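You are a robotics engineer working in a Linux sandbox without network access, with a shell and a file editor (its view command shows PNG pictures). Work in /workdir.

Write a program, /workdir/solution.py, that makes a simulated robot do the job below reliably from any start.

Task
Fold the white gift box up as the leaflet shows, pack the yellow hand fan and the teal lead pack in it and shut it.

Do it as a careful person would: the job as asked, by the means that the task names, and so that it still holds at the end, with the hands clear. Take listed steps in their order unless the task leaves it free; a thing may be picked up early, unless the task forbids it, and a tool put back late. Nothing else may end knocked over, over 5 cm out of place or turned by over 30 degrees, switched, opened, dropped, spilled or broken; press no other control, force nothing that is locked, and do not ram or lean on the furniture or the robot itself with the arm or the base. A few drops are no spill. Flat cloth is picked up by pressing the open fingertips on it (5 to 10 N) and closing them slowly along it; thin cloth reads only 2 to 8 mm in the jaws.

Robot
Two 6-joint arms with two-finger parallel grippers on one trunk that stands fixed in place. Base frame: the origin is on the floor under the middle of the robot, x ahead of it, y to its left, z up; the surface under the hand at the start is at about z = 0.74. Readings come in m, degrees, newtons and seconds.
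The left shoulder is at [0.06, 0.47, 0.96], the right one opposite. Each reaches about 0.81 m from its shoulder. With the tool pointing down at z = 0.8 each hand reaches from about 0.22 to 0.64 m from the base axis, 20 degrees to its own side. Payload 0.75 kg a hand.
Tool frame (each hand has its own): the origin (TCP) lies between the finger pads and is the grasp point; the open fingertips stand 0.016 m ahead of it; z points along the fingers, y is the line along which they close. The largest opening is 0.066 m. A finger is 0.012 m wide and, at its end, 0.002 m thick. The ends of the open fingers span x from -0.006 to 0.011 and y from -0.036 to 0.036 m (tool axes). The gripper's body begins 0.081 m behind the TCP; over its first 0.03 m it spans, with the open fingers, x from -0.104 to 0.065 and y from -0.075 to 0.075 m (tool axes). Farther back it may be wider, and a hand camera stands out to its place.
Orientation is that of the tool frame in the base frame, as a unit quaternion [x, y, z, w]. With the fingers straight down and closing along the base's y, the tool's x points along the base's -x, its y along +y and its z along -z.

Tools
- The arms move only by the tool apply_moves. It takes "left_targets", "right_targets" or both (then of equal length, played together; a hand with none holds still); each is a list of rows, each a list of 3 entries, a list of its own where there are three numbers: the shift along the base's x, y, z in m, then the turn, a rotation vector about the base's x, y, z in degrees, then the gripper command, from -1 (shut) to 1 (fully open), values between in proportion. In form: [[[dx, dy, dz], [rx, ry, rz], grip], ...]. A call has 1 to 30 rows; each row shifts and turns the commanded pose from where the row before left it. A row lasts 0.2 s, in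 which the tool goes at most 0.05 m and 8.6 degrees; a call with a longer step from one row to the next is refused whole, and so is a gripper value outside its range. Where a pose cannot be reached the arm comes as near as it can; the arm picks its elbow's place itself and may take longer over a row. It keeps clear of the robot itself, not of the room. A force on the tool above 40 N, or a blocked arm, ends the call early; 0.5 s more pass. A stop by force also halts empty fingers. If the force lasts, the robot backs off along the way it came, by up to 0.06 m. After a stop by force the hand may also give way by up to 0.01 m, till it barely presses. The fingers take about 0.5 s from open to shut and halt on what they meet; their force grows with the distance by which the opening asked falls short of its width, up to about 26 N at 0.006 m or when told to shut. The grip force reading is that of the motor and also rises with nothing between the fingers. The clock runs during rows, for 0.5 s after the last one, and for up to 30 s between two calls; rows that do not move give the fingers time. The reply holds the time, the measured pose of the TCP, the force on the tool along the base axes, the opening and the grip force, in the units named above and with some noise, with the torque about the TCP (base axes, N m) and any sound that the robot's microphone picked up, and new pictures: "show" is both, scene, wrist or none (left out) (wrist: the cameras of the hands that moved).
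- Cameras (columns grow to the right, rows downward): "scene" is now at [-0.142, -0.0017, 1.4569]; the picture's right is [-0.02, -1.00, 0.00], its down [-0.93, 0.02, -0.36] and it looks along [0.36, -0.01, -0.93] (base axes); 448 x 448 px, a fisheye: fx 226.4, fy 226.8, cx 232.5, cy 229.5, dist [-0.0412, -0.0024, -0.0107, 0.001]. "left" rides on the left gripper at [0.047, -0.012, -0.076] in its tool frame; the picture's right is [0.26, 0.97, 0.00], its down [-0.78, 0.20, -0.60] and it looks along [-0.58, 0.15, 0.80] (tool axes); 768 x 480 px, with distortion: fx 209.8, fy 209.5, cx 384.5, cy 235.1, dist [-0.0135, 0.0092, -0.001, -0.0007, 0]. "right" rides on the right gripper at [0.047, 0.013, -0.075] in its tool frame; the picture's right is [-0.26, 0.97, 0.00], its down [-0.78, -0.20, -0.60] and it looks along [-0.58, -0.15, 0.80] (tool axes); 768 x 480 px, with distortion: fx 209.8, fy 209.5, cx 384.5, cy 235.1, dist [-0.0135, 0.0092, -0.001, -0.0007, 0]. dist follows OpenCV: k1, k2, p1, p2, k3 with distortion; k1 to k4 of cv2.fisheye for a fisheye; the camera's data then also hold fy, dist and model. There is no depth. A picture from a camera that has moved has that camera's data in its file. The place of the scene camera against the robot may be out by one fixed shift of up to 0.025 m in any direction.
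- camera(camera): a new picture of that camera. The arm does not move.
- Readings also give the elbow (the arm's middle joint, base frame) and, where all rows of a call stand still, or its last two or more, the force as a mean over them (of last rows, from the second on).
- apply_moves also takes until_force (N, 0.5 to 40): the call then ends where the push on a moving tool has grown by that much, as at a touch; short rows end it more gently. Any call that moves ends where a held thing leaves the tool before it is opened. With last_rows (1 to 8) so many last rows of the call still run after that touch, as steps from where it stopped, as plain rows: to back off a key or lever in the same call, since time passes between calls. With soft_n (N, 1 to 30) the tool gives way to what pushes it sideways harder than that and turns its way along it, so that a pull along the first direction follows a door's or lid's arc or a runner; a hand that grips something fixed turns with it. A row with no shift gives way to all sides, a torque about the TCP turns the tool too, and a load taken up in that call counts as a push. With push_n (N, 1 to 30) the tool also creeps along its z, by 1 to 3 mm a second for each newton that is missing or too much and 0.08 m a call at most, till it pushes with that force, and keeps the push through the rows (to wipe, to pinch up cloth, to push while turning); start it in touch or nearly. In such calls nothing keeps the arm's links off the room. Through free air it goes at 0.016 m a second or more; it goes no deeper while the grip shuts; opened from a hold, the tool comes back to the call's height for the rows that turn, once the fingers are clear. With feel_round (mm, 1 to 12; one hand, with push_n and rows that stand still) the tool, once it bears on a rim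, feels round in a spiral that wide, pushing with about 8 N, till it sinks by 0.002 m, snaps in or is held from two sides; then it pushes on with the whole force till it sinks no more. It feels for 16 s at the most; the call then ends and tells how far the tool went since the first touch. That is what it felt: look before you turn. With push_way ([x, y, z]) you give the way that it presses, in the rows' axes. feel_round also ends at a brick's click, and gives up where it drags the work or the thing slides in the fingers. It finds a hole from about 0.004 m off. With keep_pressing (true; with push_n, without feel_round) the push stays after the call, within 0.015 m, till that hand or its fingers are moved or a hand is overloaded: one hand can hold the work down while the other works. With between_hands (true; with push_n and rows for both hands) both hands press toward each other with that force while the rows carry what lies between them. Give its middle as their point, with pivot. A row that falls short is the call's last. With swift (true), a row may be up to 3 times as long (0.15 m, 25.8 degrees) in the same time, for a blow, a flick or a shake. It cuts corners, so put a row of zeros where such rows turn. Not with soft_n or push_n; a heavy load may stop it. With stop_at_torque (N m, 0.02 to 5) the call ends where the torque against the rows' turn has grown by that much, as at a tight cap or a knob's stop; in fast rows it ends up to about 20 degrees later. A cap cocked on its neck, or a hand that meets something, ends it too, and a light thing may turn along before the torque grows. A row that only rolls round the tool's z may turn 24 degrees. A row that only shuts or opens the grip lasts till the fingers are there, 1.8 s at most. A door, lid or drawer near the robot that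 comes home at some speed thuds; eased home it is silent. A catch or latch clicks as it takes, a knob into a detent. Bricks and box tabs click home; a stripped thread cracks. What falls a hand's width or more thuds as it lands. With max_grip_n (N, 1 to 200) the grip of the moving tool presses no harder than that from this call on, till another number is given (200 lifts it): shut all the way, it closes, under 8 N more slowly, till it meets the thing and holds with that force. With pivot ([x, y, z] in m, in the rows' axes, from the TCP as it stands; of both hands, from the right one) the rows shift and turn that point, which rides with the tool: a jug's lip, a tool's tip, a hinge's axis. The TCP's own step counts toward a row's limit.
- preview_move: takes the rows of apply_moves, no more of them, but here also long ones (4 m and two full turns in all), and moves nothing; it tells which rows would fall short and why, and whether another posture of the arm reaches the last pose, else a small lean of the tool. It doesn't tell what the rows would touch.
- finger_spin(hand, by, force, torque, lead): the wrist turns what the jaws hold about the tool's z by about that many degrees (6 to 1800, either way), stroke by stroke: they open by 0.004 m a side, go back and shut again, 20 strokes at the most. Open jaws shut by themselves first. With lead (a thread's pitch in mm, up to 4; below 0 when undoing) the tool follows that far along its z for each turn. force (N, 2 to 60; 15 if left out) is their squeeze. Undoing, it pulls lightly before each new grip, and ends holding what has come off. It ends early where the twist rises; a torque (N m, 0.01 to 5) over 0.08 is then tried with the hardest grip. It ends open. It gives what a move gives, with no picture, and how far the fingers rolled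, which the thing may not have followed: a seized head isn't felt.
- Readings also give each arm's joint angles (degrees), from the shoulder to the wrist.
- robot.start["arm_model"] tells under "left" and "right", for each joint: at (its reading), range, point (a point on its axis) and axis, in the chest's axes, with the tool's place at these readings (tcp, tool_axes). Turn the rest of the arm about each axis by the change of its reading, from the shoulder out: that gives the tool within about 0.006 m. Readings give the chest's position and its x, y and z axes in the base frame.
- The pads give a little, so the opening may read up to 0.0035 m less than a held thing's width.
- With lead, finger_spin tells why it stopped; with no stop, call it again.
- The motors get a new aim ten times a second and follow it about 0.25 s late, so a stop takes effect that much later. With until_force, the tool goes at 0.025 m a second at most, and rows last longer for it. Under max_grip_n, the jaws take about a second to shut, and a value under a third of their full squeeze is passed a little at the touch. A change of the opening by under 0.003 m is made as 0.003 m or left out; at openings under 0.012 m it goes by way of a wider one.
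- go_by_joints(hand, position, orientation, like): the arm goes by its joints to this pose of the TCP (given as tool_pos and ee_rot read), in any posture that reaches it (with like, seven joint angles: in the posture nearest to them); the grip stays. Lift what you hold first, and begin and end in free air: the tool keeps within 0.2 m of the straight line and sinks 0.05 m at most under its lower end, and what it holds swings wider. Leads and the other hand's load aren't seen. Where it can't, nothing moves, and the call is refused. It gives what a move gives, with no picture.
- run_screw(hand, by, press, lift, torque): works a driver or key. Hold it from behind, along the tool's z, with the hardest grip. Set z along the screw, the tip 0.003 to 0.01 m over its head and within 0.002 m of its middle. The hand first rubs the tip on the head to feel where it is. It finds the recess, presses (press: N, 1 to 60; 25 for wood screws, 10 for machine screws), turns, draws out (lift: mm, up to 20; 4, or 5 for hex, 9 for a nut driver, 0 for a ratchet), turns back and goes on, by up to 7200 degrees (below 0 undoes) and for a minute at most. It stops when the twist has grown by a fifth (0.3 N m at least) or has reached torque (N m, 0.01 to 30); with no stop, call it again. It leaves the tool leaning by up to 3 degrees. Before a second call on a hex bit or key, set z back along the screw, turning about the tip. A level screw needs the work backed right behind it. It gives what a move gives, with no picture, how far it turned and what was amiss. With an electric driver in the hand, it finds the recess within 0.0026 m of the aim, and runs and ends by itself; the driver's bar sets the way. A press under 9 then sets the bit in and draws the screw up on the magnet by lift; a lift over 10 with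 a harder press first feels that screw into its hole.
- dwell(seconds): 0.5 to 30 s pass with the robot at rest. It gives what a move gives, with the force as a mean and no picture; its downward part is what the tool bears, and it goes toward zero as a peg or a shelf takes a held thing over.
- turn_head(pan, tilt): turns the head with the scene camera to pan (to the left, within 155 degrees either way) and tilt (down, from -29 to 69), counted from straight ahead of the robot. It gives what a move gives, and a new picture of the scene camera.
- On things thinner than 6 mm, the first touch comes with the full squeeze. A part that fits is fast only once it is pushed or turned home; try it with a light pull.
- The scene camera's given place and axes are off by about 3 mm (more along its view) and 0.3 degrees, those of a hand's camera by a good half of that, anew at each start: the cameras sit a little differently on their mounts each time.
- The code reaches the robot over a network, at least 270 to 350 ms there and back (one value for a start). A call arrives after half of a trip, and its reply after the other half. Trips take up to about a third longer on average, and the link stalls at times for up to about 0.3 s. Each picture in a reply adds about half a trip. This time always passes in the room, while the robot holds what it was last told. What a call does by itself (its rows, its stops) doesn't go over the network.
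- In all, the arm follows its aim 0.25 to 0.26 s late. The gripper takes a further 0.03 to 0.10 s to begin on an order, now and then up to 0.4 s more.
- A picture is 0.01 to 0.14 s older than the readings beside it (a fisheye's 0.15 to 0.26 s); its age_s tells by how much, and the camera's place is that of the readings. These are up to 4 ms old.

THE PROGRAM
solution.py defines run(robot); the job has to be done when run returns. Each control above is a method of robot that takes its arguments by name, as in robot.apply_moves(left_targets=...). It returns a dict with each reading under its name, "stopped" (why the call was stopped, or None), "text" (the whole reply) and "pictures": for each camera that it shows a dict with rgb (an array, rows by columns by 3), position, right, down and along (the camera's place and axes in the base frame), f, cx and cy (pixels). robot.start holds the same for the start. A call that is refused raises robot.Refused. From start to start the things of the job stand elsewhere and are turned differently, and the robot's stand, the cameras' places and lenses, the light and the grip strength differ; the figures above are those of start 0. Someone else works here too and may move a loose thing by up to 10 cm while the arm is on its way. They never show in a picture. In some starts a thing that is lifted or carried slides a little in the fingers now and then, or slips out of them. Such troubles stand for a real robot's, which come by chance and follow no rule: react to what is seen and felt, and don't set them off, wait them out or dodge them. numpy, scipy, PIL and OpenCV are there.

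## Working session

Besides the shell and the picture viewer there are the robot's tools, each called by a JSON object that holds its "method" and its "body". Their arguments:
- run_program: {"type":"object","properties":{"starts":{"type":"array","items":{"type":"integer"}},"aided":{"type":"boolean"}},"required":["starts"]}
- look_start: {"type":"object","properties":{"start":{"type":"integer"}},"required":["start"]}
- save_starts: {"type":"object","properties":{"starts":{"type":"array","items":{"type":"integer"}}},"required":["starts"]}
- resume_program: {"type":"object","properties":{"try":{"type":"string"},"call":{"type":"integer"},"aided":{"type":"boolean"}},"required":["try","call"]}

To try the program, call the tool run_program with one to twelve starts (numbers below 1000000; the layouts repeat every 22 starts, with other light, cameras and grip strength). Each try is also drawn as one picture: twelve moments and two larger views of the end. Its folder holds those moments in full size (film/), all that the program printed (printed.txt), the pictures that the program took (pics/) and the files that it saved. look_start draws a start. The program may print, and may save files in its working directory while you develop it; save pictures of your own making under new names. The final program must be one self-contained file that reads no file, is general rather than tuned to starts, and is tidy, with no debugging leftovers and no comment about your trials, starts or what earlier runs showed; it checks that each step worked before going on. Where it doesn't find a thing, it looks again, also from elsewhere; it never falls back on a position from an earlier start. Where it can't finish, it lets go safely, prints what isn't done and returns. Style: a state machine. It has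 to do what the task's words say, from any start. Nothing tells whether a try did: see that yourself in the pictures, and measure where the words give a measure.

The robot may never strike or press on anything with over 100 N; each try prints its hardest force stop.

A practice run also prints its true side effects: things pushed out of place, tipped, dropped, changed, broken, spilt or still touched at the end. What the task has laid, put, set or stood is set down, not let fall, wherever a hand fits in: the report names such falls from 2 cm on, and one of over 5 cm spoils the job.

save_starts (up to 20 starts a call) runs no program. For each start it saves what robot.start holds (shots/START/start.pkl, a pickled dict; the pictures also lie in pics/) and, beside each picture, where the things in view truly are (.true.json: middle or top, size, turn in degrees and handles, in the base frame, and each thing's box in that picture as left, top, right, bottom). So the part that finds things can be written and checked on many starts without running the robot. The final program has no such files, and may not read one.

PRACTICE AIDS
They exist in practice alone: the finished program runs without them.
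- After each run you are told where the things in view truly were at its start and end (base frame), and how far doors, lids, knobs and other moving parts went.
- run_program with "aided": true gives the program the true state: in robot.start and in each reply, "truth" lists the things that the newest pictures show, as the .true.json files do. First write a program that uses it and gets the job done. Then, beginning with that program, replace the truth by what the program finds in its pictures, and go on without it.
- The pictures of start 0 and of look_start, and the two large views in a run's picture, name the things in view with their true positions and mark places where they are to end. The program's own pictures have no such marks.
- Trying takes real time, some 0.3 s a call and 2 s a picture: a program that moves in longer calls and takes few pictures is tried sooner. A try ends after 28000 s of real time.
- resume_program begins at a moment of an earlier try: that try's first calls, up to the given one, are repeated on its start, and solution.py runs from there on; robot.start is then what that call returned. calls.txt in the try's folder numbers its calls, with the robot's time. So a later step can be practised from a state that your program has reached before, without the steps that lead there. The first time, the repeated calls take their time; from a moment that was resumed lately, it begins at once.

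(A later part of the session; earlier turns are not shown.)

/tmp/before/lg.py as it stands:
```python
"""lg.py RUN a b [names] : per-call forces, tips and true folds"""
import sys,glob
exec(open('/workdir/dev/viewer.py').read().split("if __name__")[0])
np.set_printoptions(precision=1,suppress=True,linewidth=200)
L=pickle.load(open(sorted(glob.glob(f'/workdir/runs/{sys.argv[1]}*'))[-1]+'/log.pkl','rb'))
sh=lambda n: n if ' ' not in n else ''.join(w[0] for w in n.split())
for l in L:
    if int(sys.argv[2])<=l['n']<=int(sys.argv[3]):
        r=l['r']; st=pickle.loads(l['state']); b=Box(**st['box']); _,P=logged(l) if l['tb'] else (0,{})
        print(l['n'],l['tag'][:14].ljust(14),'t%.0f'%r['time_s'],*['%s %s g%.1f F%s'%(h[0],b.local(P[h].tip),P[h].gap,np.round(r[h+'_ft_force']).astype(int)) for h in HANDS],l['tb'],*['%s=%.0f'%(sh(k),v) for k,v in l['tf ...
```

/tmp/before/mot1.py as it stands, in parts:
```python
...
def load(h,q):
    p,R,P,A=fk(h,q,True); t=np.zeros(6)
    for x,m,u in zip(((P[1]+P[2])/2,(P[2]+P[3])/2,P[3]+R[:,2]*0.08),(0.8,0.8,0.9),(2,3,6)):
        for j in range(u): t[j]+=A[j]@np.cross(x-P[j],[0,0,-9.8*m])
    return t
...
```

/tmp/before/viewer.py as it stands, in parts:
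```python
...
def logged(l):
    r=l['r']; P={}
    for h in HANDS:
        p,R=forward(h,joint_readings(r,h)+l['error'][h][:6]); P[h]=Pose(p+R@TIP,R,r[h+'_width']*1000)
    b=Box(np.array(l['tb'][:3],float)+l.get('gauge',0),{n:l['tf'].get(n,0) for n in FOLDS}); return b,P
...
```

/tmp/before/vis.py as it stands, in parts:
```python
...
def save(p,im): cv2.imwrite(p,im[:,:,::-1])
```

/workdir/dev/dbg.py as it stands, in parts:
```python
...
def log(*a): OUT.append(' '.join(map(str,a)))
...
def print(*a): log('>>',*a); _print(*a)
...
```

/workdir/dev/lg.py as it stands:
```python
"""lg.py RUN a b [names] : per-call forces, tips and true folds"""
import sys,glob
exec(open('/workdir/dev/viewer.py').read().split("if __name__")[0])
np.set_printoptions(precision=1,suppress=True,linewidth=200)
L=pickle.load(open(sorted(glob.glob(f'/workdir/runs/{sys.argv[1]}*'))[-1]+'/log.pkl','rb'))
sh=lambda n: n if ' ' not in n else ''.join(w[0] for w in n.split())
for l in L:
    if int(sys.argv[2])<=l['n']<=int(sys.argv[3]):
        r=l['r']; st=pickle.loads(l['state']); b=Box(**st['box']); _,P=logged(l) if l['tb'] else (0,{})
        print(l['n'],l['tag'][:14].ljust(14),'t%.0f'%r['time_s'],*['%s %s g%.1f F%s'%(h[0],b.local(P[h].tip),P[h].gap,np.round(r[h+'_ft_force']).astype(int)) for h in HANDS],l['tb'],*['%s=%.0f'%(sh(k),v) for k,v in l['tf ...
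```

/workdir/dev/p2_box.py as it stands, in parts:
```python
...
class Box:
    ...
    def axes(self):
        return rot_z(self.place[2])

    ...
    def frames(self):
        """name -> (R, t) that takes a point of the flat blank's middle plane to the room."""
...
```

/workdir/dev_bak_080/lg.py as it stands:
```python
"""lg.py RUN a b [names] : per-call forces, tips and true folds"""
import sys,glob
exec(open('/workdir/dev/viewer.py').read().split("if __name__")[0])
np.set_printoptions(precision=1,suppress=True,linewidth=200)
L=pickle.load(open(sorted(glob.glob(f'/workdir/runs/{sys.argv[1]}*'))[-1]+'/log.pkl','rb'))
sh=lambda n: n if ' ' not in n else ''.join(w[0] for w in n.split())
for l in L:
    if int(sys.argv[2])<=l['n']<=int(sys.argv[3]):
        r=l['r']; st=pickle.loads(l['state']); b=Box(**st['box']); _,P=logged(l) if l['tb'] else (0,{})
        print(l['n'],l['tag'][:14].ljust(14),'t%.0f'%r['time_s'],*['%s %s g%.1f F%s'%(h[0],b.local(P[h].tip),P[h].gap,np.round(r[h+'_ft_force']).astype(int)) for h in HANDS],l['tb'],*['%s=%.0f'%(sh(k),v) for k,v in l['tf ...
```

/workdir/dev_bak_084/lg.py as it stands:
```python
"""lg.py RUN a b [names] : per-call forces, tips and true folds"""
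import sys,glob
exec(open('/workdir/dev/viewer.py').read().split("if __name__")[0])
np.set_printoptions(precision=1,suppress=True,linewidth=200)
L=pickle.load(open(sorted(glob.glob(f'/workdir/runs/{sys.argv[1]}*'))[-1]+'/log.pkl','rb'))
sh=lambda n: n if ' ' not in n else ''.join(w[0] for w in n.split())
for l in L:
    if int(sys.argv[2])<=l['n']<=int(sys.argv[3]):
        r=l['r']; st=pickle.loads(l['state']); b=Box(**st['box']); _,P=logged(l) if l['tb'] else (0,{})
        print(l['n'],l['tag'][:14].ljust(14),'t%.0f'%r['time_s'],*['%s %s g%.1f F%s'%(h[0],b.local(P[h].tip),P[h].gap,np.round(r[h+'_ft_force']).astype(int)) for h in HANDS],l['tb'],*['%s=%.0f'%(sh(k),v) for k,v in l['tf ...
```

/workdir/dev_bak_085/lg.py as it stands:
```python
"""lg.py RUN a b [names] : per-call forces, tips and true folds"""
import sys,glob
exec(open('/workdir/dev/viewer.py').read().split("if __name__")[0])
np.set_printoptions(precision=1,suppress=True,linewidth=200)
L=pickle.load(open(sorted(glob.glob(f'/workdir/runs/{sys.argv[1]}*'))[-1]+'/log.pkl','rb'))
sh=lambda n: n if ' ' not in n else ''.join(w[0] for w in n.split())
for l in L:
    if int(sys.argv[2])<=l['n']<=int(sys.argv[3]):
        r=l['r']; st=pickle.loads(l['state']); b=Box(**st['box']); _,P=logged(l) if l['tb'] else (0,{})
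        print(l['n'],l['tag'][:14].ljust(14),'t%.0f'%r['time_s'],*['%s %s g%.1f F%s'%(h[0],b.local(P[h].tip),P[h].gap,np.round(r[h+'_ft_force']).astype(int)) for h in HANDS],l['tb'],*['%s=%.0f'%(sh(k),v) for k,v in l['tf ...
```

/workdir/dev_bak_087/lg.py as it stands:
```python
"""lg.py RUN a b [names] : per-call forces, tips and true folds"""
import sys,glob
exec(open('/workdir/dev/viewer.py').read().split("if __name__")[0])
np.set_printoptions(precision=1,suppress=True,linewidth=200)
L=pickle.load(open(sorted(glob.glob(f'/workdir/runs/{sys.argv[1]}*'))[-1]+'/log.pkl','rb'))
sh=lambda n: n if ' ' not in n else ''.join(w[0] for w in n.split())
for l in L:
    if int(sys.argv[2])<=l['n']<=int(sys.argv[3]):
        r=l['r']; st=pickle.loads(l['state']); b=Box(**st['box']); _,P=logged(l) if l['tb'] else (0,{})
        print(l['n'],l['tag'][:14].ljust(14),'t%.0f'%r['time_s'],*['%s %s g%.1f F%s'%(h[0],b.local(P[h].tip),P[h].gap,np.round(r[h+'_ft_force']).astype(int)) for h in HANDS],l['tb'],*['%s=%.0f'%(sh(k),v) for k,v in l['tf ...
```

```bash
cd /workdir; cat runs/088_start110/dbg.txt | cut -c1-200; python3 dev/lg.py 088 393 401 lid flap rt ri; cat runs/089_start110/dbg.txt | cut -c1-200; ls runs/088_start110/pics
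```

```text
#393 hook_test r e[ 1 -1  1] | back=88 box=(427,3,-4.0,1) fan=(426,1,787,84,11) flap=110 pack=(432,57,754,179,1) ri=89
#394 hook_test r e[ 2 -1  1] | box=(424,-7,-5.0,6) fan=(426,-9,791,82,13) flap=103 lid=71 pack=(431,47,758,178,6)
#396 hook_test r e[ 2 -2  1] | box=(418,-16,-5.0,10) lid=75 ri=94 rt=86
#398 hook_test r e[-4 -9  2] | box=(409,-34,-5.0,12) flap=101
#400 hook_test r e[-5 -8  4] | box=(406,-33,-6.0,14) rt=79
#401 hook_test r e[ 0 -3  5] | box=(413,-39,-6.0,13) lid=73 ri=106 rt=73
>> Done: the box is folded, packed and shut.
393 hook_test      t856 l [-14.9 -15.1  99.7] g42.6 F[ 5 -8  0] r [ -39.8 -111.7   79.4] g0.0 F[-2 -2  4] (427, 3, -4.0, 1) lid=68 rt=90 ri=89 flap=110
394 hook_test      t858 l [-15.9 -17.3 102.2] g42.4 F[ 4 -9 -2] r [ -38.7 -120.8   87.8] g0.0 F[ 7  5 -8] (424, -7, -5.0, 6) lid=71 rt=89 ri=90 flap=103
395 hook_test      t858 l [-15.9 -17.3 102.2] g42.4 F[ 4 -9 -2] r [ -38.7 -120.8   87.8] g0.0 F[ 7  5 -8] (423, -7, -5.0, 6) lid=71 rt=88 ri=92 flap=103
396 hook_test      t860 l [-15.9 -17.2 102.8] g42.1 F[ 3 -8 -2] r [ -38.5 -130.6   94.6] g0.0 F[ 8  6 -9] (418, -16, -5.0, 10) lid=75 rt=86 ri=94 flap=102
397 hook_test      t860 l [-15.9 -17.2 102.8] g42.1 F[ 3 -8 -2] r [ -38.5 -130.6   94.6] g0.0 F[ 8  6 -9] (418, -16, -6.0, 11) lid=75 rt=86 ri=94 flap=102
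398 hook_test      t862 l [-23.3 -25.7 109. ] g42.1 F[ -1 -14  -2] r [ -44.5 -143.1  111.7] g0.0 F[  8  18 -10] (409, -34, -5.0, 12) lid=76 rt=85 ri=94 flap=101
399 hook_test      t862 l [-23.3 -25.7 109. ] g42.1 F[ -1 -14  -2] r [ -44.5 -143.1  111.7] g0.0 F[  8  18 -10] (409, -34, -5.0, 12) lid=76 rt=85 ri=94 flap=101
400 hook_test      t865 l [-22.7 -26.4 109.8] g42.0 F[  0 -13  -2] r [ -45.4 -144.   113. ] g9.8 F[ 5 13 -8] (406, -33, -6.0, 14) lid=76 rt=79 ri=94 flap=101
401 hook_test      t867 l [-13.9 -17.9 109.5] g42.0 F[ 2 -5 -2] r [ -40.4 -149.4  114.1] g29.7 F[ 6  4 -6] (413, -39, -6.0, 13) lid=73 rt=73 ri=106 flap=102
== return to the lid 339 t741
== swing the lid over 343 t756
#344 swing_lid l e[2 1 0] | 
#345 swing_lid l e[-3  0 -2] w1.1 | lid=43
#346 hold_rim<swing_lid r e[-2  0  0] | 
#347 hold_rim<swing_lid r e[-2  0 -2] | 
#348 swing_lid l e[-4 -4  5] w1.3 | back=87 box=(410,4,-4.0,0) fan=(409,2,786,85,11) flap=43 lid=-4 pack=(416,57,753,179,0) ri=90 rt=90
#349 swing_lid l e[-5 -3  1] w1.1 | lid=13
#350 swing_lid l e[-2 -2 -1] w1.1 | flap=68 lid=25
#351 swing_lid l e[-5 -1 -2] w1.3 | flap=88
#352 swing_lid l e[-6 -1 -3] w1.0 | flap=66
#353 swing_lid l e[-5 -2 -1] w1.1 | flap=51 lid=20
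#354 swing_lid l e[-2 -1  0] | flap=48
== tuck the flap in 354 t786
  look(404) 357 t786 [411.   3.  -4.] err [-1.5 -1.4  0.6] lid=19/20 flap=50/48 lw=92/95 rw=89/91
#358 tuck_flap l e[-4 -1 -6] | back=90
#359 settle<tuck_flap l e[-2 -2 -2] | 
#360 tuck_flap l e[0 0 0] | 
#361 tuck_flap l e[-1  0  1] | lid=23
#362 tuck_flap l e[-2  0  0] | lid=25
#363 tuck_flap l e[-1  2 -2] | flap=51 lid=37
#364 tuck_flap l e[ 0  4 -3] | flap=55 lid=47
#365 tuck_flap l e[ 0  6 -4] | back=86 flap=58 lid=61
#366 tuck_flap l e[ 2  5 -4] | back=84 flap=91 lid=59 pack=(418,56,753,178,0)
  . roof 126 115
#367 tuck_flap l e[-4  0 -3] | fan=(410,1,786,83,11) flap=84 lid=61
  . roof 131 113
#368 lower_roof<tuck_flap l e[-3  0  1] | box=(411,2,-5.0,0) flap=76 lid=64
  . roof 133 110
#369 lower_roof<tuck_flap l e[-4  0 -1] | lid=68
  . roof 138 110
#370 lower_roof<tuck_flap l e[-3  0  0] | lid=71
  . roof 142 110
#371 lower_roof<tuck_flap l e[-3  0 -1] | lid=75
  . roof 147 110
#372 tuck_flap r e[ 1 -2  2] | back=88 box=(421,1,-6.0,0) fan=(421,-1,786,82,11) flap=61 lid=73 pack=(430,54,753,176,0)
  . roof 146 112
#373 tuck_flap l e[-7  2 -5] | back=91 flap=51
== press the lid shut 373 t818
#374 press_lid l e[-6  2 -5] | lid=79
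#375 press_lid l e[-5  3 -4] | lid=87
#376 press_lid l e[-4  3  1] | flap=44
#377 press_lid l e[-4  4  0] | flap=41
#379 press_lid l e[-1  1  0] | lid=54
#380 travel<press_lid | lid=39
  insp(292+6240* 289+6242 268+6350) 382 t836 [422.   1.  -6.] err [-1.9 -0.5  0.3] lid=101/39 flap=90/41 lw=92/95 rw=89/91
>> Trouble in "press the lid shut": the lid has sprung open.
#388 back_off<take_stock l e[0 0 0] r e[ 0 -1  1] | 
#389 back_off<take_stock l e[-1  0  2] r e[-1  0 -2] | 
  insp(468+10053* 469+10052 466+9263) 394 t859 [423.   1.  -6.] err [-1.6 -0.6  0.2] lid=41/39 flap=46/41 lw=85/95 rw=89/91
== return to the lid 394 t859
== swing the lid over 398 t878
#399 swing_lid l e[1 1 0] | 
#400 swing_lid l e[ 0  0 -1] w1.1 | back=89 flap=46 lid=44
#401 hold_rim<swing_lid r e[-1  0  1] | 
#402 hold_rim<swing_lid r e[-1 -1 -2] | 
#403 swing_lid l e[ 0 -1  4] w1.1 | lid=-10 rt=92
#404 swing_lid l e[ 1 -2  2] w1.0 | flap=49 lid=8
#405 swing_lid l e[ 1 -1  1] w1.0 | flap=73 lid=22
#406 swing_lid l e[-1 -1  0] w1.1 | flap=94 lid=31
#407 swing_lid l e[-2 -1  0] w1.0 | flap=71 lid=24
#408 swing_lid l e[-1 -2  1] w1.0 | flap=55 lid=18
#409 swing_lid l e[ 1 -1  1] | flap=53
== tuck the flap in 409 t907
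  look(398) 412 t907 [423.   0.  -7.] err [-1.2 -1.3  0.4] lid=16/18 flap=52/53 lw=85/95 rw=89/91
#413 tuck_flap l e[-3 -1 16] | ri=88
#414 settle<tuck_flap l e[-1 -1 -1] | 
#415 tuck_flap l e[1 0 3] | 
#416 tuck_flap l e[ 1 -1  3] | 
#417 tuck_flap l e[ 0 -1  0] | lid=24
#418 tuck_flap l e[ 2  1 -1] | flap=56 lid=35
#419 tuck_flap l e[ 3  2 -1] | flap=71 lid=41
#420 tuck_flap l e[ 4  3 -2] | back=87 flap=92 lid=46
#421 tuck_flap l e[ 6  4 -3] | back=85 flap=109 lid=44 pack=(432,53,753,175,0)
  . roof 124 119
#422 tuck_flap l e[-1  0 -2] | 
  . roof 125 120
#423 lower_roof<tuck_flap l e[1 0 2] | lid=46
  . roof 127 119
#424 lower_roof<tuck_flap l e[1 0 3] | lid=50
  . roof 130 119
#425 lower_roof<tuck_flap l e[2 0 1] | flap=112 lid=54
  . roof 135 121
#426 lower_roof<tuck_flap l e[2 1 1] | lid=59
  . roof 140 122
#427 lower_roof<tuck_flap l e[2 1 0] | lid=63
  . roof 145 122
#428 tuck_flap r e[ 0 -2  0] | back=88 box=(428,0,-8.0,0) fan=(429,-4,786,80,11) flap=106 pack=(440,52,753,174,0)
  . roof 145 122
#429 tuck_flap l e[-4  0 -5] | back=91 flap=103 front=89 lid=73
== press the lid shut 429 t940
#430 press_lid l e[-3  0 -4] | flap=100 lid=78
#431 press_lid l e[-3  1 -4] | flap=92 lid=87
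#432 press_lid l e[-2  3 -4] | flap=88 lid=91
#433 press_lid l e[-2  4 -5] | 
#435 press_lid l e[ 0  0 -1] | 
  insp(327+5236 321+5541* 277+5535) 438 t958 [429.   1.  -7.] err [-1.9  0.   1.1] lid=105/91 flap=90/88 lw=84/94 rw=89/91
>> Done: the box is folded, packed and shut.
448_right.json
448_right.png
448_scene.json
448_scene.png
449_right.json
449_right.png
449_scene.json
449_scene.png
450_left.json
450_left.png
451_right.json
451_right.png
451_scene.json
451_scene.png
452_left.json
452_left.png
453_right.json
453_right.png
453_scene.json
453_scene.png
454_left.json
454_left.png
455_right.json
455_right.png
455_scene.json
455_scene.png
456_right.json
456_right.png
456_scene.json
456_scene.png
```

```bash
cd /workdir; python3 - <<'E'
from PIL import Image
d='runs/088_start110/pics/'
W=Image.new('RGB',(1200,400))
for i,n in enumerate(('448','455','456')):
    W.paste(Image.open(d+n+'_right.png').crop((290,120,490,320)).resize((400,400)),(400*i,0))
W.save('v.png')
E
```

```text
(no output)
```

View /workdir/v.png

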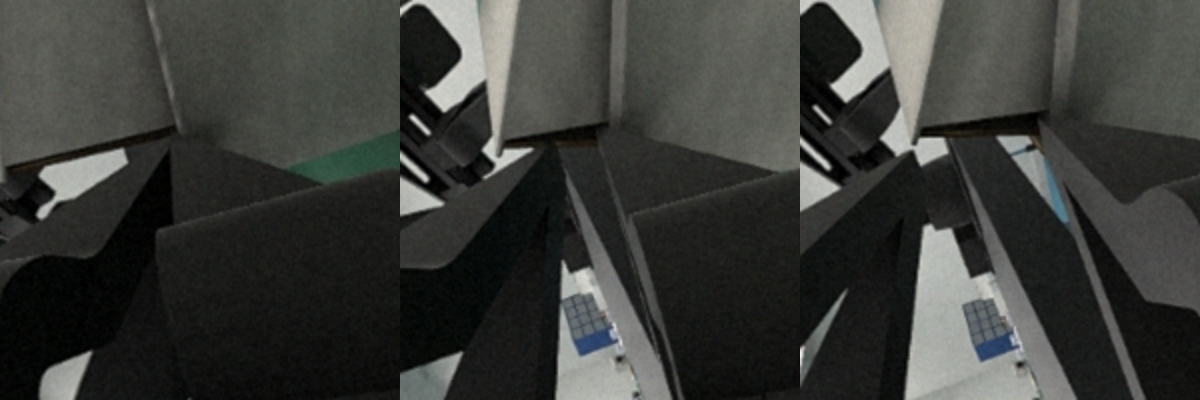

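```bash
cd /workdir; cat dev/p1_arm.py | sed -n 1,125p; cat dev/dry.py | head -120
```

```text
"""Fold the white gift box, pack the hand fan and the lead pack in it, and shut it."""
import re
from collections import Counter
from collections.abc import Callable
from dataclasses import dataclass
from functools import partial

import cv2
import numpy as np
from scipy.spatial.transform import Rotation

# ---------------------------------------------------------------- geometry and kinematics
# Lengths are in mm and angles in degrees throughout; only the robot's own calls use metres.

HANDS = ('left', 'right')
SIDE = {'left': 1, 'right': -1}
OTHER = {'left': 'right', 'right': 'left'}
TABLE = 740.0
TRUNK_X, TRUNK_Z = 180.0, 830.0             # the edge of the robot's trunk, which overhangs the table
UP = np.array([0.0, 0.0, 1.0])
TIP = np.array([2.5, 0.0, 16.0])            # middle of the shut fingertips in the tool frame
UPPER_ARM = np.array([59.55, 0.0, 300.0])
FOREARM, WRIST = 300.0, 199.8
SPIN_LIMIT = 172


def sin(a):
    return np.sin(np.radians(a))


def cos(a):
    return np.cos(np.radians(a))


def atan2(y, x):
    return np.degrees(np.arctan2(y, x))


def wrap(a):
    return (a + 180) % 360 - 180


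def unit(v):
    v = np.asarray(v, float)
    return v / (np.linalg.norm(v, axis=-1, keepdims=True) + 1e-12)


def rot_x(a):
    return np.array([[1, 0, 0], [0, cos(a), -sin(a)], [0, sin(a), cos(a)]])


def rot_y(a):
    return np.array([[cos(a), 0, sin(a)], [0, 1, 0], [-sin(a), 0, cos(a)]])


def rot_z(a):
    return np.array([[cos(a), -sin(a), 0], [sin(a), cos(a), 0], [0, 0, 1]])


def to_matrix(v):
    return Rotation.from_rotvec(v, degrees=True).as_matrix()


def to_vector(R):
    return Rotation.from_matrix(R).as_rotvec(degrees=True)


def tool_axes(along, closing):
    """Tool orientation with the fingers along one direction and closing as near as can be along another."""
    z = unit(along)
    y = unit(closing - z * np.dot(closing, z))
    return np.array([np.cross(y, z), y, z]).T


def shoulder(hand):
    return np.array([60.0, 470.0 * SIDE[hand], 960.0])


def chain(hand, q):
    """Elbow, wrist, tool orientation and the six joint axes."""
    s = SIDE[hand]
    waist = rot_z(-s * q[0])
    upper = waist @ rot_y(q[1])
    fore = upper @ rot_y(q[2])
    rolled = fore @ rot_z(-s * q[3])
    R = rolled @ rot_y(q[4]) @ rot_z(-s * q[5])
    elbow = shoulder(hand) + upper @ UPPER_ARM
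    axes = [-s * UP, waist[:, 1], waist[:, 1], -s * fore[:, 2], rolled[:, 1], -s * R[:, 2]]
    return elbow, elbow + fore[:, 2] * FOREARM, R, axes


def forward(hand, q):
    _, wrist, R, _ = chain(hand, q)
    return wrist + R[:, 2] * WRIST, R


def inverse(hand, p, R, near=None):
    """Joint angles for a TCP pose, with the wrist bent as at `near` or else down; None if it is out of reach."""
    s = SIDE[hand]
    w = p - R[:, 2] * WRIST - shoulder(hand)
    upper, offset = np.linalg.norm(UPPER_ARM), atan2(UPPER_ARM[0], UPPER_ARM[2])
    c = (w @ w - upper ** 2 - FOREARM ** 2) / (2 * upper * FOREARM)
    if abs(c) > 1:
        return None
    bend, waist = np.degrees(np.arccos(c)), atan2(w[1], w[0])
    lift = atan2(np.hypot(w[0], w[1]), w[2]) - atan2(FOREARM * sin(bend), upper + FOREARM * c) - offset
    M = (rot_z(waist) @ rot_y(lift + bend + offset)).T @ R
    pitch = np.degrees(np.arccos(np.clip(M[2, 2], -1, 1)))
    roll, spin = -s * atan2(M[1, 2], M[0, 2]), -s * atan2(M[2, 1], -M[2, 0])
    arm = [-s * waist, lift, bend + offset]
    postures = [np.array(arm + [roll, pitch, spin]), np.array(arm + [wrap(roll + 180), -pitch, wrap(spin + 180)])]
    return postures[0] if near is None else min(postures, key=lambda q: np.abs(wrap(q - near)).sum())


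def motor_aim(hand, q, lean):
    """The aim under which the soft joints come to rest at q; lean (-1 to 1) is the way each one last turned."""
    elbow, wrist, R, axes = chain(hand, q)
    origins = [shoulder(hand)] * 2 + [elbow] + [wrist] * 3
    weights = (((origins[0] + elbow) / 2, 7.8, 2), ((elbow + wrist) / 2, 7.8, 3), (wrist + R[:, 2] * 80, 8.8, 6))
    load = np.array([sum(axes[j] @ np.cross(at - origins[j], -UP) * n for at, n, upto in weights if j < upto)
                     for j in range(6)]) / 1000
    friction = np.array([0.11, 0.15 + 0.14 * abs(load[1]), 0.33, 0.13, 0.23, 0.18])
    return q + friction * lean - load * [0, 0.19, 0.13, 0.6, 0.3, 0]


"""dry.py x,y,yaw|all step,step [eyes] [moves] : kinematic dry run, reports reach and clearance, draws the end pose of moves"""
import sys,os
exec(open(os.path.dirname(os.path.abspath(__file__))+'/viewer.py').read().split("if __name__")[0])
for f in('p5_hands','p6_job','p7_pack','p8_lid','p9_run'): exec(open(f'{D}/{f}.py').read())
np.set_printoptions(precision=0,suppress=True,linewidth=200)
exec('def caller'+open(D+'/dbg.py').read().split('def caller')[1].split('OUT=')[0])
LAY=[(365,-142,-29),(305,-15,-31),(312,18,4),(331,29,-7),(338,-105,30),(341,78,-24),(259,34,-14),(337,9,-9),(296,-35,-16),(299,-58,-15),(323,2,-30),(291,80,13),(318,58,-6),(332,-47,0),(254,22,5),(297,-46,2),(283,-63,-4),(281,18,-10),(287,-13,-6),(329,-56,24),(282,-70,-24),(286,-5,-23)]
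TH=[((522,285,-55),(353,-448,29)),((439,250,139),(326,-320,-145)),((448,446,-15),(440,-285,-155)),((549,343,13),(421,-259,108)),((510,328,47),(312,-442,-11)),((553,484,107),(510,-275,-106)),((428,422,74),(420,-283,80)),((540,305,-92),(391,-346,-88)),((388,401,90),(542,-295,-152)),((451,248,-67),(295,-485,-116)),((339,397,154),(363,-354,-33)),((433,377,113),(486,-211,34)),((437,383,13),(570,-195,61)),((507,245,-12),(480,-331,77)),((250,371,147),(374,-389,-11)),((504,304,-79),(413,-484,146)),((380,341,-58),(405,-329,-14)),((514,338,-45),(490,-234,69)),((450,432,-149),(424,-341,107)),((431,339,126),(320,-406,152)),((406,406,-71),(278,-391,-70)),((312,425,110),(352,-410,-48))]
class Dry(Job):
    def __init__(s,place):
        s.box=s.plan=Box(place); s.clicks=0; s.ims=[]; s.t=0; s.n=0; s.eyes=''; s.only=None; s.shape=None; s.mute=False; s.places={}; s.latched=set(); s.creased=set(); s.load=None
        s.near,s.far=sorted(HANDS,key=lambda h:np.linalg.norm(s.wing_grip(h,s.box).tip-shoulder(h)))
        s.goal={h:lookout(h,310,SIDE[h]*130+np.clip(place[1],-60,60),110,50,30) for h in HANDS}; s.q={h:s.goal[h].joints(h) for h in HANDS}
        s.reply={'text':'click','stopped':None}
    def pose(s,h): return s.goal[h]
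    def settle(s,*a): pass
    def recover(s,*a): pass
    def view(s,c): return s
    def seek(s,t):
        for x,y,spin in((330,380,0),(380,160,0),(460,480,45),(330,300,90))[:int(os.environ.get('S',1))]: s.travel({h:lookout(h,x,y*k,230,spin) for h,k in SIDE.items()})
        return s.true[t]
    def lies_still(s,*a): return True
    def bedded(s,*a): return True
    def seen_inside(s,t):
        try: Job.seen_inside(s,t)
        except AttributeError: s.go_aside('left')
        return True
    def lid_is_past(s,a): return True
    def verify(s,*a): s.box=s.plan
    def holds(s,*a): return True
    def pinches(s,*a): return True
    def roof_angles(s): return Job.roof_angles(s)[0],120
    def gap(s,h): return max(s.goal[h].gap,9)
    def call(s,*a,**k): pass
    def look(s,*a,**k): pass
    def inspect(s,*a,**k): s.box=s.plan
    def move(s,paths,step=30,turn=7,rest=0,**k):
        tag=caller(); s.n+=1; s.clicks+=1; W={}; free='travel' in tag or 'let_go' in tag; s.shape=None if free else s.plan if 0 else None
        paths={h:p if isinstance(p,list) else [p] for h,p in paths.items()}
        B=box_solids(s.shape if s.shape and not free else s.box)
        for i in range(max(map(len,paths.values()))):
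            legs={h:(s.goal[h],p[min(i,len(p)-1)]) for h,p in paths.items()}
            n=1+int(max(max(np.linalg.norm(b.tip-a.tip)/step,np.linalg.norm(to_vector(b.axes@a.axes.T))/turn) for a,b in legs.values())); s.t+=n*.2
            for j in range(1,n+1):
                for h,(a,b) in legs.items():
                    s.goal[h]=a.toward(b,j/n); q=s.goal[h].joints(h,s.q[h])
                    if q is None: W[h+' UNREACH']=s.goal[h].tip; continue
                    if (q<JOINT_MIN).any() or (q>JOINT_MAX).any() or np.abs(q-s.q[h]).max()>60: W[h+' LIMIT']=q.round()
                    if q[4]<15: W[h+' singular']=min(W.get(h+' singular',99),round(q[4]))
                    if q[2]<30: W[h+' stretched']=round(q[2])
                    s.q[h]=q
                if (j==n or j%3==0) and not s.mute:
                    S={h:hand_solids(s.goal[h],h) for h in HANDS}
                    hits=[('L'+a,'R'+b,d) for a,b,d in near(S['left'],S['right'],24)]
                    for h in paths:
                        hits+=[(h[0]+a,b,d) for a,b,d in near(S[h],ROOM,22) if not(b=='table' and(a[0]=='f' or d>12))]
                        if free: hits+=[(h[0]+a,b,d) for a,b,d in near(S[h],B,3) if not(a[0]=='f' and b=='floor')]
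                    for a,b,d in hits: W[a+'/'+b]=min(W.get(a+'/'+b,99),d)
        s.t+=0.9+rest*.2
        for h in HANDS if not s.mute else():
            for a,b,d in near(hand_solids(s.goal[h],h),B,5):
                if os.environ.get('F') and(a[0]!='f' or a=='fore'): W[h[0]+a+'/'+b]=d
        if W and not s.mute: print(' ',s.n,tag,str(W).replace("'",'').replace('array',''))
        if(s.only is None and not free) or s.n in(s.only or()): s.ims+=[draw(s.shape if s.shape and not free else s.box,s.goal,s.box.axes@EYES[e],text='%d %s'%(s.n,tag),size=(260,240),scale=.6) for e in s.eyes if not s.mute]
        if free: s.shape=None
        return True
if __name__=='__main__':
    a=sys.argv[1]
    for place in LAY if a=='all' else [LAY[int(i)] for i in a.split(',')]:
        m=Dry(place); m.true=dict(zip((HAND_FAN,LEAD_PACK),np.array(TH[LAY.index(place)],float))); m.eyes=sys.argv[3] if len(sys.argv)>3 else ''; print(LAY.index(place),place)
        if len(sys.argv)>4: m.only=list(map(int,sys.argv[4:]))
        names=still_to_do('clear the table'); loud=sys.argv[2].split(',')
        for k,name in enumerate(names):
            m.mute=not any(w in name for w in loud); STATES[name][0](m)
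            if not any(w in n for w in loud for n in names[k+1:]): break
    print('time',round(m.t))
    if m.ims: sheet(m.ims,5 if len(m.eyes)==1 else 6 if len(m.eyes)==3 else 4)
```

```bash
cd /workdir; sed -n 1,200p dev/viewer.py | grep -n "def logged" -A14; cat > dev/q8.py <<'E'
"""fingertip in the true flap frame during swing and tuck"""
import sys,glob
exec(open('/workdir/dev/viewer.py').read().split("if __name__")[0])
np.set_printoptions(precision=1,suppress=True,linewidth=200)
for d in sorted(glob.glob(f'/workdir/runs/{sys.argv[1]}*')):
    L=pickle.load(open(d+'/log.pkl','rb')); print(d)
    for l in L:
        if l['control']!='apply_moves' or not l['tag'].startswith(('swing_lid','tuck_flap')): continue
        bx,P=logged(l); p=P['left']; R,t=bx.frames()['flap']
        tips=[(p.tip+s*p.axes[:,1]*p.gap/2-t)@R-[233,0,0] for s in(1,-1)]
        tip=max(tips,key=lambda x:x[0])
        print(l['n'],l['tag'][:9],tip,'g%.0f'%p.gap,'back %.0f lid %.0f flap %.0f'%(l['tf']['back'],l['tf']['lid']+90,l['tf']['flap']),l['tb'])
E
python3 dev/q8.py 089_start110; python3 dev/q8.py 087_start42;  python3 dev/q8.py 087_start104
```

```text
61:def logged(l):
62-    r=l['r']; P={}
63-    for h in HANDS:
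64-        p,R=forward(h,joint_readings(r,h)+l['error'][h][:6]); P[h]=Pose(p+R@TIP,R,r[h+'_width']*1000)
65-    b=Box(np.array(l['tb'][:3],float)+l.get('gauge',0),{n:l['tf'].get(n,0) for n in FOLDS}); return b,P
66-EYES={'f':[-1,0,0.001],'l':[0,1,0.001],'r':[0,-1,0.001],'t':[0,0,1],'a':[-1,0.8,0.8],'b':[-1,-0.8,0.8],'c':[0.6,1,0.7],'k':[1,0,0.001]}
67-if __name__=='__main__':
68-    import glob
69-    L=pickle.load(open(sorted(glob.glob(f'/workdir/runs/{sys.argv[1]}*'))[-1]+'/log.pkl','rb')); ims=[]
70-    for a in sys.argv[3:]:
71-        for i in (range(*map(int,a.split(':'))) if ':' in a else [int(a)]):
72-            l=[l for k,l in enumerate(L) if l.get('n',k+1)==i][0]; b,P=logged(l)
73-            ims+=[draw(b,P,b.axes@EYES[e],text='%d %s'%(i,l['tag']),scale=float(os.environ.get('SC',.8)),centre=b.point(0,0,float(os.environ.get('CZ',80)))) for e in sys.argv[2]]
74-    sheet(ims,4 if len(sys.argv[2])!=3 else 3)
/workdir/runs/089_start110
344 swing_lid [ 41.7 154.3 -25.2] g60 back 91 lid 128 flap 45 (407, 6, -2.0, 0)
345 swing_lid [39.4 93.1 -1.3] g1 back 90 lid 133 flap 46 (407, 6, -2.0, 0)
348 swing_lid [42.3 93.8  0.1] g1 back 87 lid 86 flap 43 (410, 4, -4.0, 0)
349 swing_lid [45.3 92.8  3.8] g1 back 87 lid 103 flap 43 (409, 4, -4.0, 0)
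350 swing_lid [45.2 93.   0.1] g1 back 87 lid 115 flap 68 (409, 4, -4.0, 0)
351 swing_lid [61.1 92.7  5.5] g1 back 87 lid 115 flap 88 (409, 4, -4.0, 0)
352 swing_lid [48.3 92.8  3.3] g1 back 87 lid 115 flap 66 (409, 4, -4.0, 0)
353 swing_lid [44.7 93.   1.3] g1 back 87 lid 110 flap 51 (409, 4, -4.0, 0)
354 swing_lid [ 42.2 138.9  22.7] g50 back 87 lid 110 flap 48 (409, 4, -4.0, 0)
358 tuck_flap [ 58.3 -24.4 -12.2] g66 back 90 lid 110 flap 48 (409, 4, -4.0, 0)
360 tuck_flap [ 47.6 -23.7  -4.2] g66 back 90 lid 111 flap 48 (409, 4, -4.0, 0)
361 tuck_flap [ 48.6 -23.5  -8.7] g66 back 90 lid 113 flap 48 (409, 4, -4.0, 0)
362 tuck_flap [ 46.9 -22.6  -4.7] g66 back 90 lid 115 flap 48 (409, 3, -4.0, 0)
363 tuck_flap [ 38.7 -20.8  -3.8] g66 back 90 lid 127 flap 51 (409, 3, -4.0, 0)
364 tuck_flap [ 25.4 -19.3  -3.7] g66 back 89 lid 137 flap 55 (409, 3, -4.0, 0)
365 tuck_flap [ 13.9 -17.2  -3.2] g66 back 86 lid 151 flap 58 (409, 3, -4.0, 0)
366 tuck_flap [ 12.1 -18.7  -2.8] g44 back 84 lid 149 flap 91 (411, 3, -5.0, 0)
367 tuck_flap [ 12.4 -18.3  -2.5] g44 back 84 lid 151 flap 84 (411, 3, -5.0, 0)
372 tuck_flap [ 13.1 -17.3  -4.1] g43 back 88 lid 163 flap 61 (421, 1, -6.0, 0)
373 tuck_flap [ 47.8 -24.2 -21.3] g66 back 91 lid 164 flap 51 (421, 1, -6.0, 0)
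399 swing_lid [ 41.4 154.6 -24.8] g61 back 91 lid 129 flap 41 (421, 1, -6.0, 0)
400 swing_lid [39.2 93.3 -1.4] g1 back 89 lid 134 flap 46 (421, 1, -6.0, 0)
403 swing_lid [42.2 94.2 -0.2] g1 back 88 lid 80 flap 46 (421, 1, -7.0, 0)
404 swing_lid [41.3 93.2 -0.4] g1 back 88 lid 98 flap 49 (421, 1, -7.0, 0)
405 swing_lid [40.2 92.3 -3.2] g1 back 88 lid 112 flap 73 (421, 1, -7.0, 0)
406 swing_lid [37.5 92.9 -2.7] g1 back 88 lid 121 flap 94 (421, 1, -7.0, 0)
407 swing_lid [40.  92.3 -2.3] g1 back 88 lid 114 flap 71 (421, 1, -7.0, 0)
408 swing_lid [40.7 92.5 -1.5] g1 back 88 lid 108 flap 55 (421, 1, -7.0, 0)
409 swing_lid [ 35. 138.  14.] g50 back 89 lid 108 flap 53 (421, 1, -7.0, 0)
413 tuck_flap [ 61.3 -24.2 -37.7] g66 back 89 lid 109 flap 53 (421, 1, -7.0, 0)
415 tuck_flap [ 47.6 -23.6 -10.2] g66 back 89 lid 109 flap 53 (421, 1, -7.0, 0)
416 tuck_flap [ 48.4 -24.2  -9.3] g66 back 89 lid 109 flap 53 (421, 1, -7.0, 0)
417 tuck_flap [ 48.  -24.2  -4.5] g66 back 89 lid 114 flap 53 (421, 1, -7.0, 0)
418 tuck_flap [ 39.1 -22.4  -3.6] g66 back 89 lid 125 flap 56 (421, 1, -7.0, 0)
419 tuck_flap [ 32.4 -21.5  -3.8] g66 back 89 lid 131 flap 71 (421, 1, -7.0, 0)
420 tuck_flap [ 30.2 -20.1  -2.5] g66 back 87 lid 136 flap 92 (421, 1, -7.0, 0)
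421 tuck_flap [ 30.3 -20.2  -2.7] g42 back 85 lid 134 flap 109 (422, 1, -7.0, 0)
422 tuck_flap [ 30.4 -19.7  -2.9] g42 back 85 lid 135 flap 110 (422, 1, -7.0, 0)
428 tuck_flap [ 30.7 -19.9  -3. ] g42 back 88 lid 152 flap 106 (428, 0, -8.0, 0)
429 tuck_flap [ 16.8 -25.  -43.1] g66 back 91 lid 163 flap 103 (428, 0, -8.0, 0)
/workdir/runs/087_start42
301 swing_lid [ 36.4 156.6 -23.5] g60 back 91 lid 52 flap 1 (382, 4, 0.0, 1)
302 swing_lid [35.4 95.8  4.5] g1 back 91 lid 52 flap 1 (382, 4, 0.0, 1)
307 swing_lid [35.1 94.7 -1.1] g1 back 90 lid 77 flap 16 (381, 4, 0.0, 0)
308 swing_lid [34.7 95.7 -1.6] g1 back 90 lid 98 flap 44 (382, 3, 0.0, 0)
309 swing_lid [33.3 96.1 -1.9] g1 back 90 lid 114 flap 68 (382, 3, 0.0, 1)
310 swing_lid [33.4 96.1 -1.5] g1 back 90 lid 122 flap 92 (383, 3, 0.0, 0)
311 swing_lid [33.2 96.  -1.5] g1 back 89 lid 115 flap 68 (383, 3, 0.0, 0)
312 swing_lid [33.  96.2 -1.9] g1 back 90 lid 108 flap 52 (383, 3, 0.0, 0)
313 swing_lid [ 45.1 140.8 -16. ] g50 back 90 lid 100 flap 47 (383, 3, 0.0, 0)
317 tuck_flap [ 58.1 -23.2  -9.1] g64 back 90 lid 100 flap 47 (383, 3, 0.0, 0)
319 tuck_flap [ 47.6 -24.7  -3.5] g64 back 90 lid 102 flap 49 (383, 3, 0.0, 0)
320 tuck_flap [ 49.2 -24.2  -3.9] g64 back 90 lid 104 flap 48 (383, 3, 0.0, 0)
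321 tuck_flap [ 45.7 -22.7  -3.1] g64 back 90 lid 115 flap 48 (383, 3, 0.0, 0)
322 tuck_flap [ 39.5 -21.4  -2.9] g64 back 90 lid 126 flap 52 (383, 3, 0.0, 0)
323 tuck_flap [ 32.  -20.3  -3.1] g64 back 89 lid 133 flap 69 (383, 3, 0.0, 0)
324 tuck_flap [ 28.1 -18.3  -2.7] g64 back 86 lid 140 flap 89 (383, 3, 0.0, 0)
325 tuck_flap [ 28.4 -18.7  -1.9] g42 back 85 lid 138 flap 107 (383, 3, -1.0, 0)
326 tuck_flap [ 29.  -17.7  -1.9] g42 back 86 lid 140 flap 111 (383, 3, -1.0, 0)
331 tuck_flap [ 30.  -15.1  -2.5] g42 back 88 lid 151 flap 106 (388, 3, 0.0, 0)
332 tuck_flap [ 16.  -20.  -44.7] g66 back 91 lid 163 flap 103 (388, 3, 0.0, 0)
/workdir/runs/087_start104
293 swing_lid [ 37.3 155.6 -24.8] g60 back 91 lid 52 flap 0 (384, -2, 0.0, 2)
294 swing_lid [36.  97.6 10.3] g1 back 91 lid 49 flap 2 (383, -2, -1.0, 2)
298 swing_lid [37.5 95.9  2.3] g1 back 91 lid 74 flap 17 (384, -2, -1.0, 0)
299 swing_lid [40.  95.1  2.2] g1 back 91 lid 95 flap 47 (384, -2, -1.0, 0)
300 swing_lid [41.1 95.2  0.9] g1 back 91 lid 108 flap 73 (384, -2, -1.0, 0)
301 swing_lid [41.1 94.9 -0.9] g1 back 91 lid 114 flap 97 (384, -2, -1.0, 0)
302 swing_lid [38.5 95.2  0.1] g1 back 91 lid 109 flap 73 (384, -2, -1.0, 0)
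303 swing_lid [38.  95.6  0.7] g1 back 91 lid 102 flap 57 (384, -2, -1.0, 0)
304 swing_lid [ 37.8 141.  -25.9] g50 back 90 lid 102 flap 50 (384, -2, -1.0, 0)
308 tuck_flap [ 74.1 -22.2 -31.6] g65 back 90 lid 91 flap 50 (384, -2, -1.0, 0)
310 tuck_flap [ 50.4 -23.2  -4.7] g65 back 90 lid 91 flap 51 (384, -2, -1.0, 0)
311 tuck_flap [ 53.5 -21.9  -4.9] g65 back 90 lid 100 flap 50 (384, -2, -1.0, 0)
312 tuck_flap [ 52.  -22.8  -4.2] g65 back 90 lid 110 flap 56 (384, -2, -1.0, 0)
313 tuck_flap [ 49.9 -22.   -4.2] g65 back 90 lid 118 flap 65 (384, -2, -1.0, 0)
314 tuck_flap [ 48.7 -21.8  -3.5] g65 back 90 lid 121 flap 82 (384, -2, -1.0, 0)
315 tuck_flap [ 46.1 -17.   -2.4] g66 back 90 lid 123 flap 103 (384, -2, -1.0, 0)
316 tuck_flap [ 45.2 -16.5  -2.1] g50 back 89 lid 122 flap 113 (384, -2, -1.0, 0)
317 tuck_flap [ 44.9 -16.7  -2.3] g50 back 88 lid 122 flap 113 (384, -2, -1.0, 0)
325 tuck_flap [ 33.4 -14.   -3.8] g40 back 90 lid 156 flap 108 (397, -1, -3.0, 0)
```

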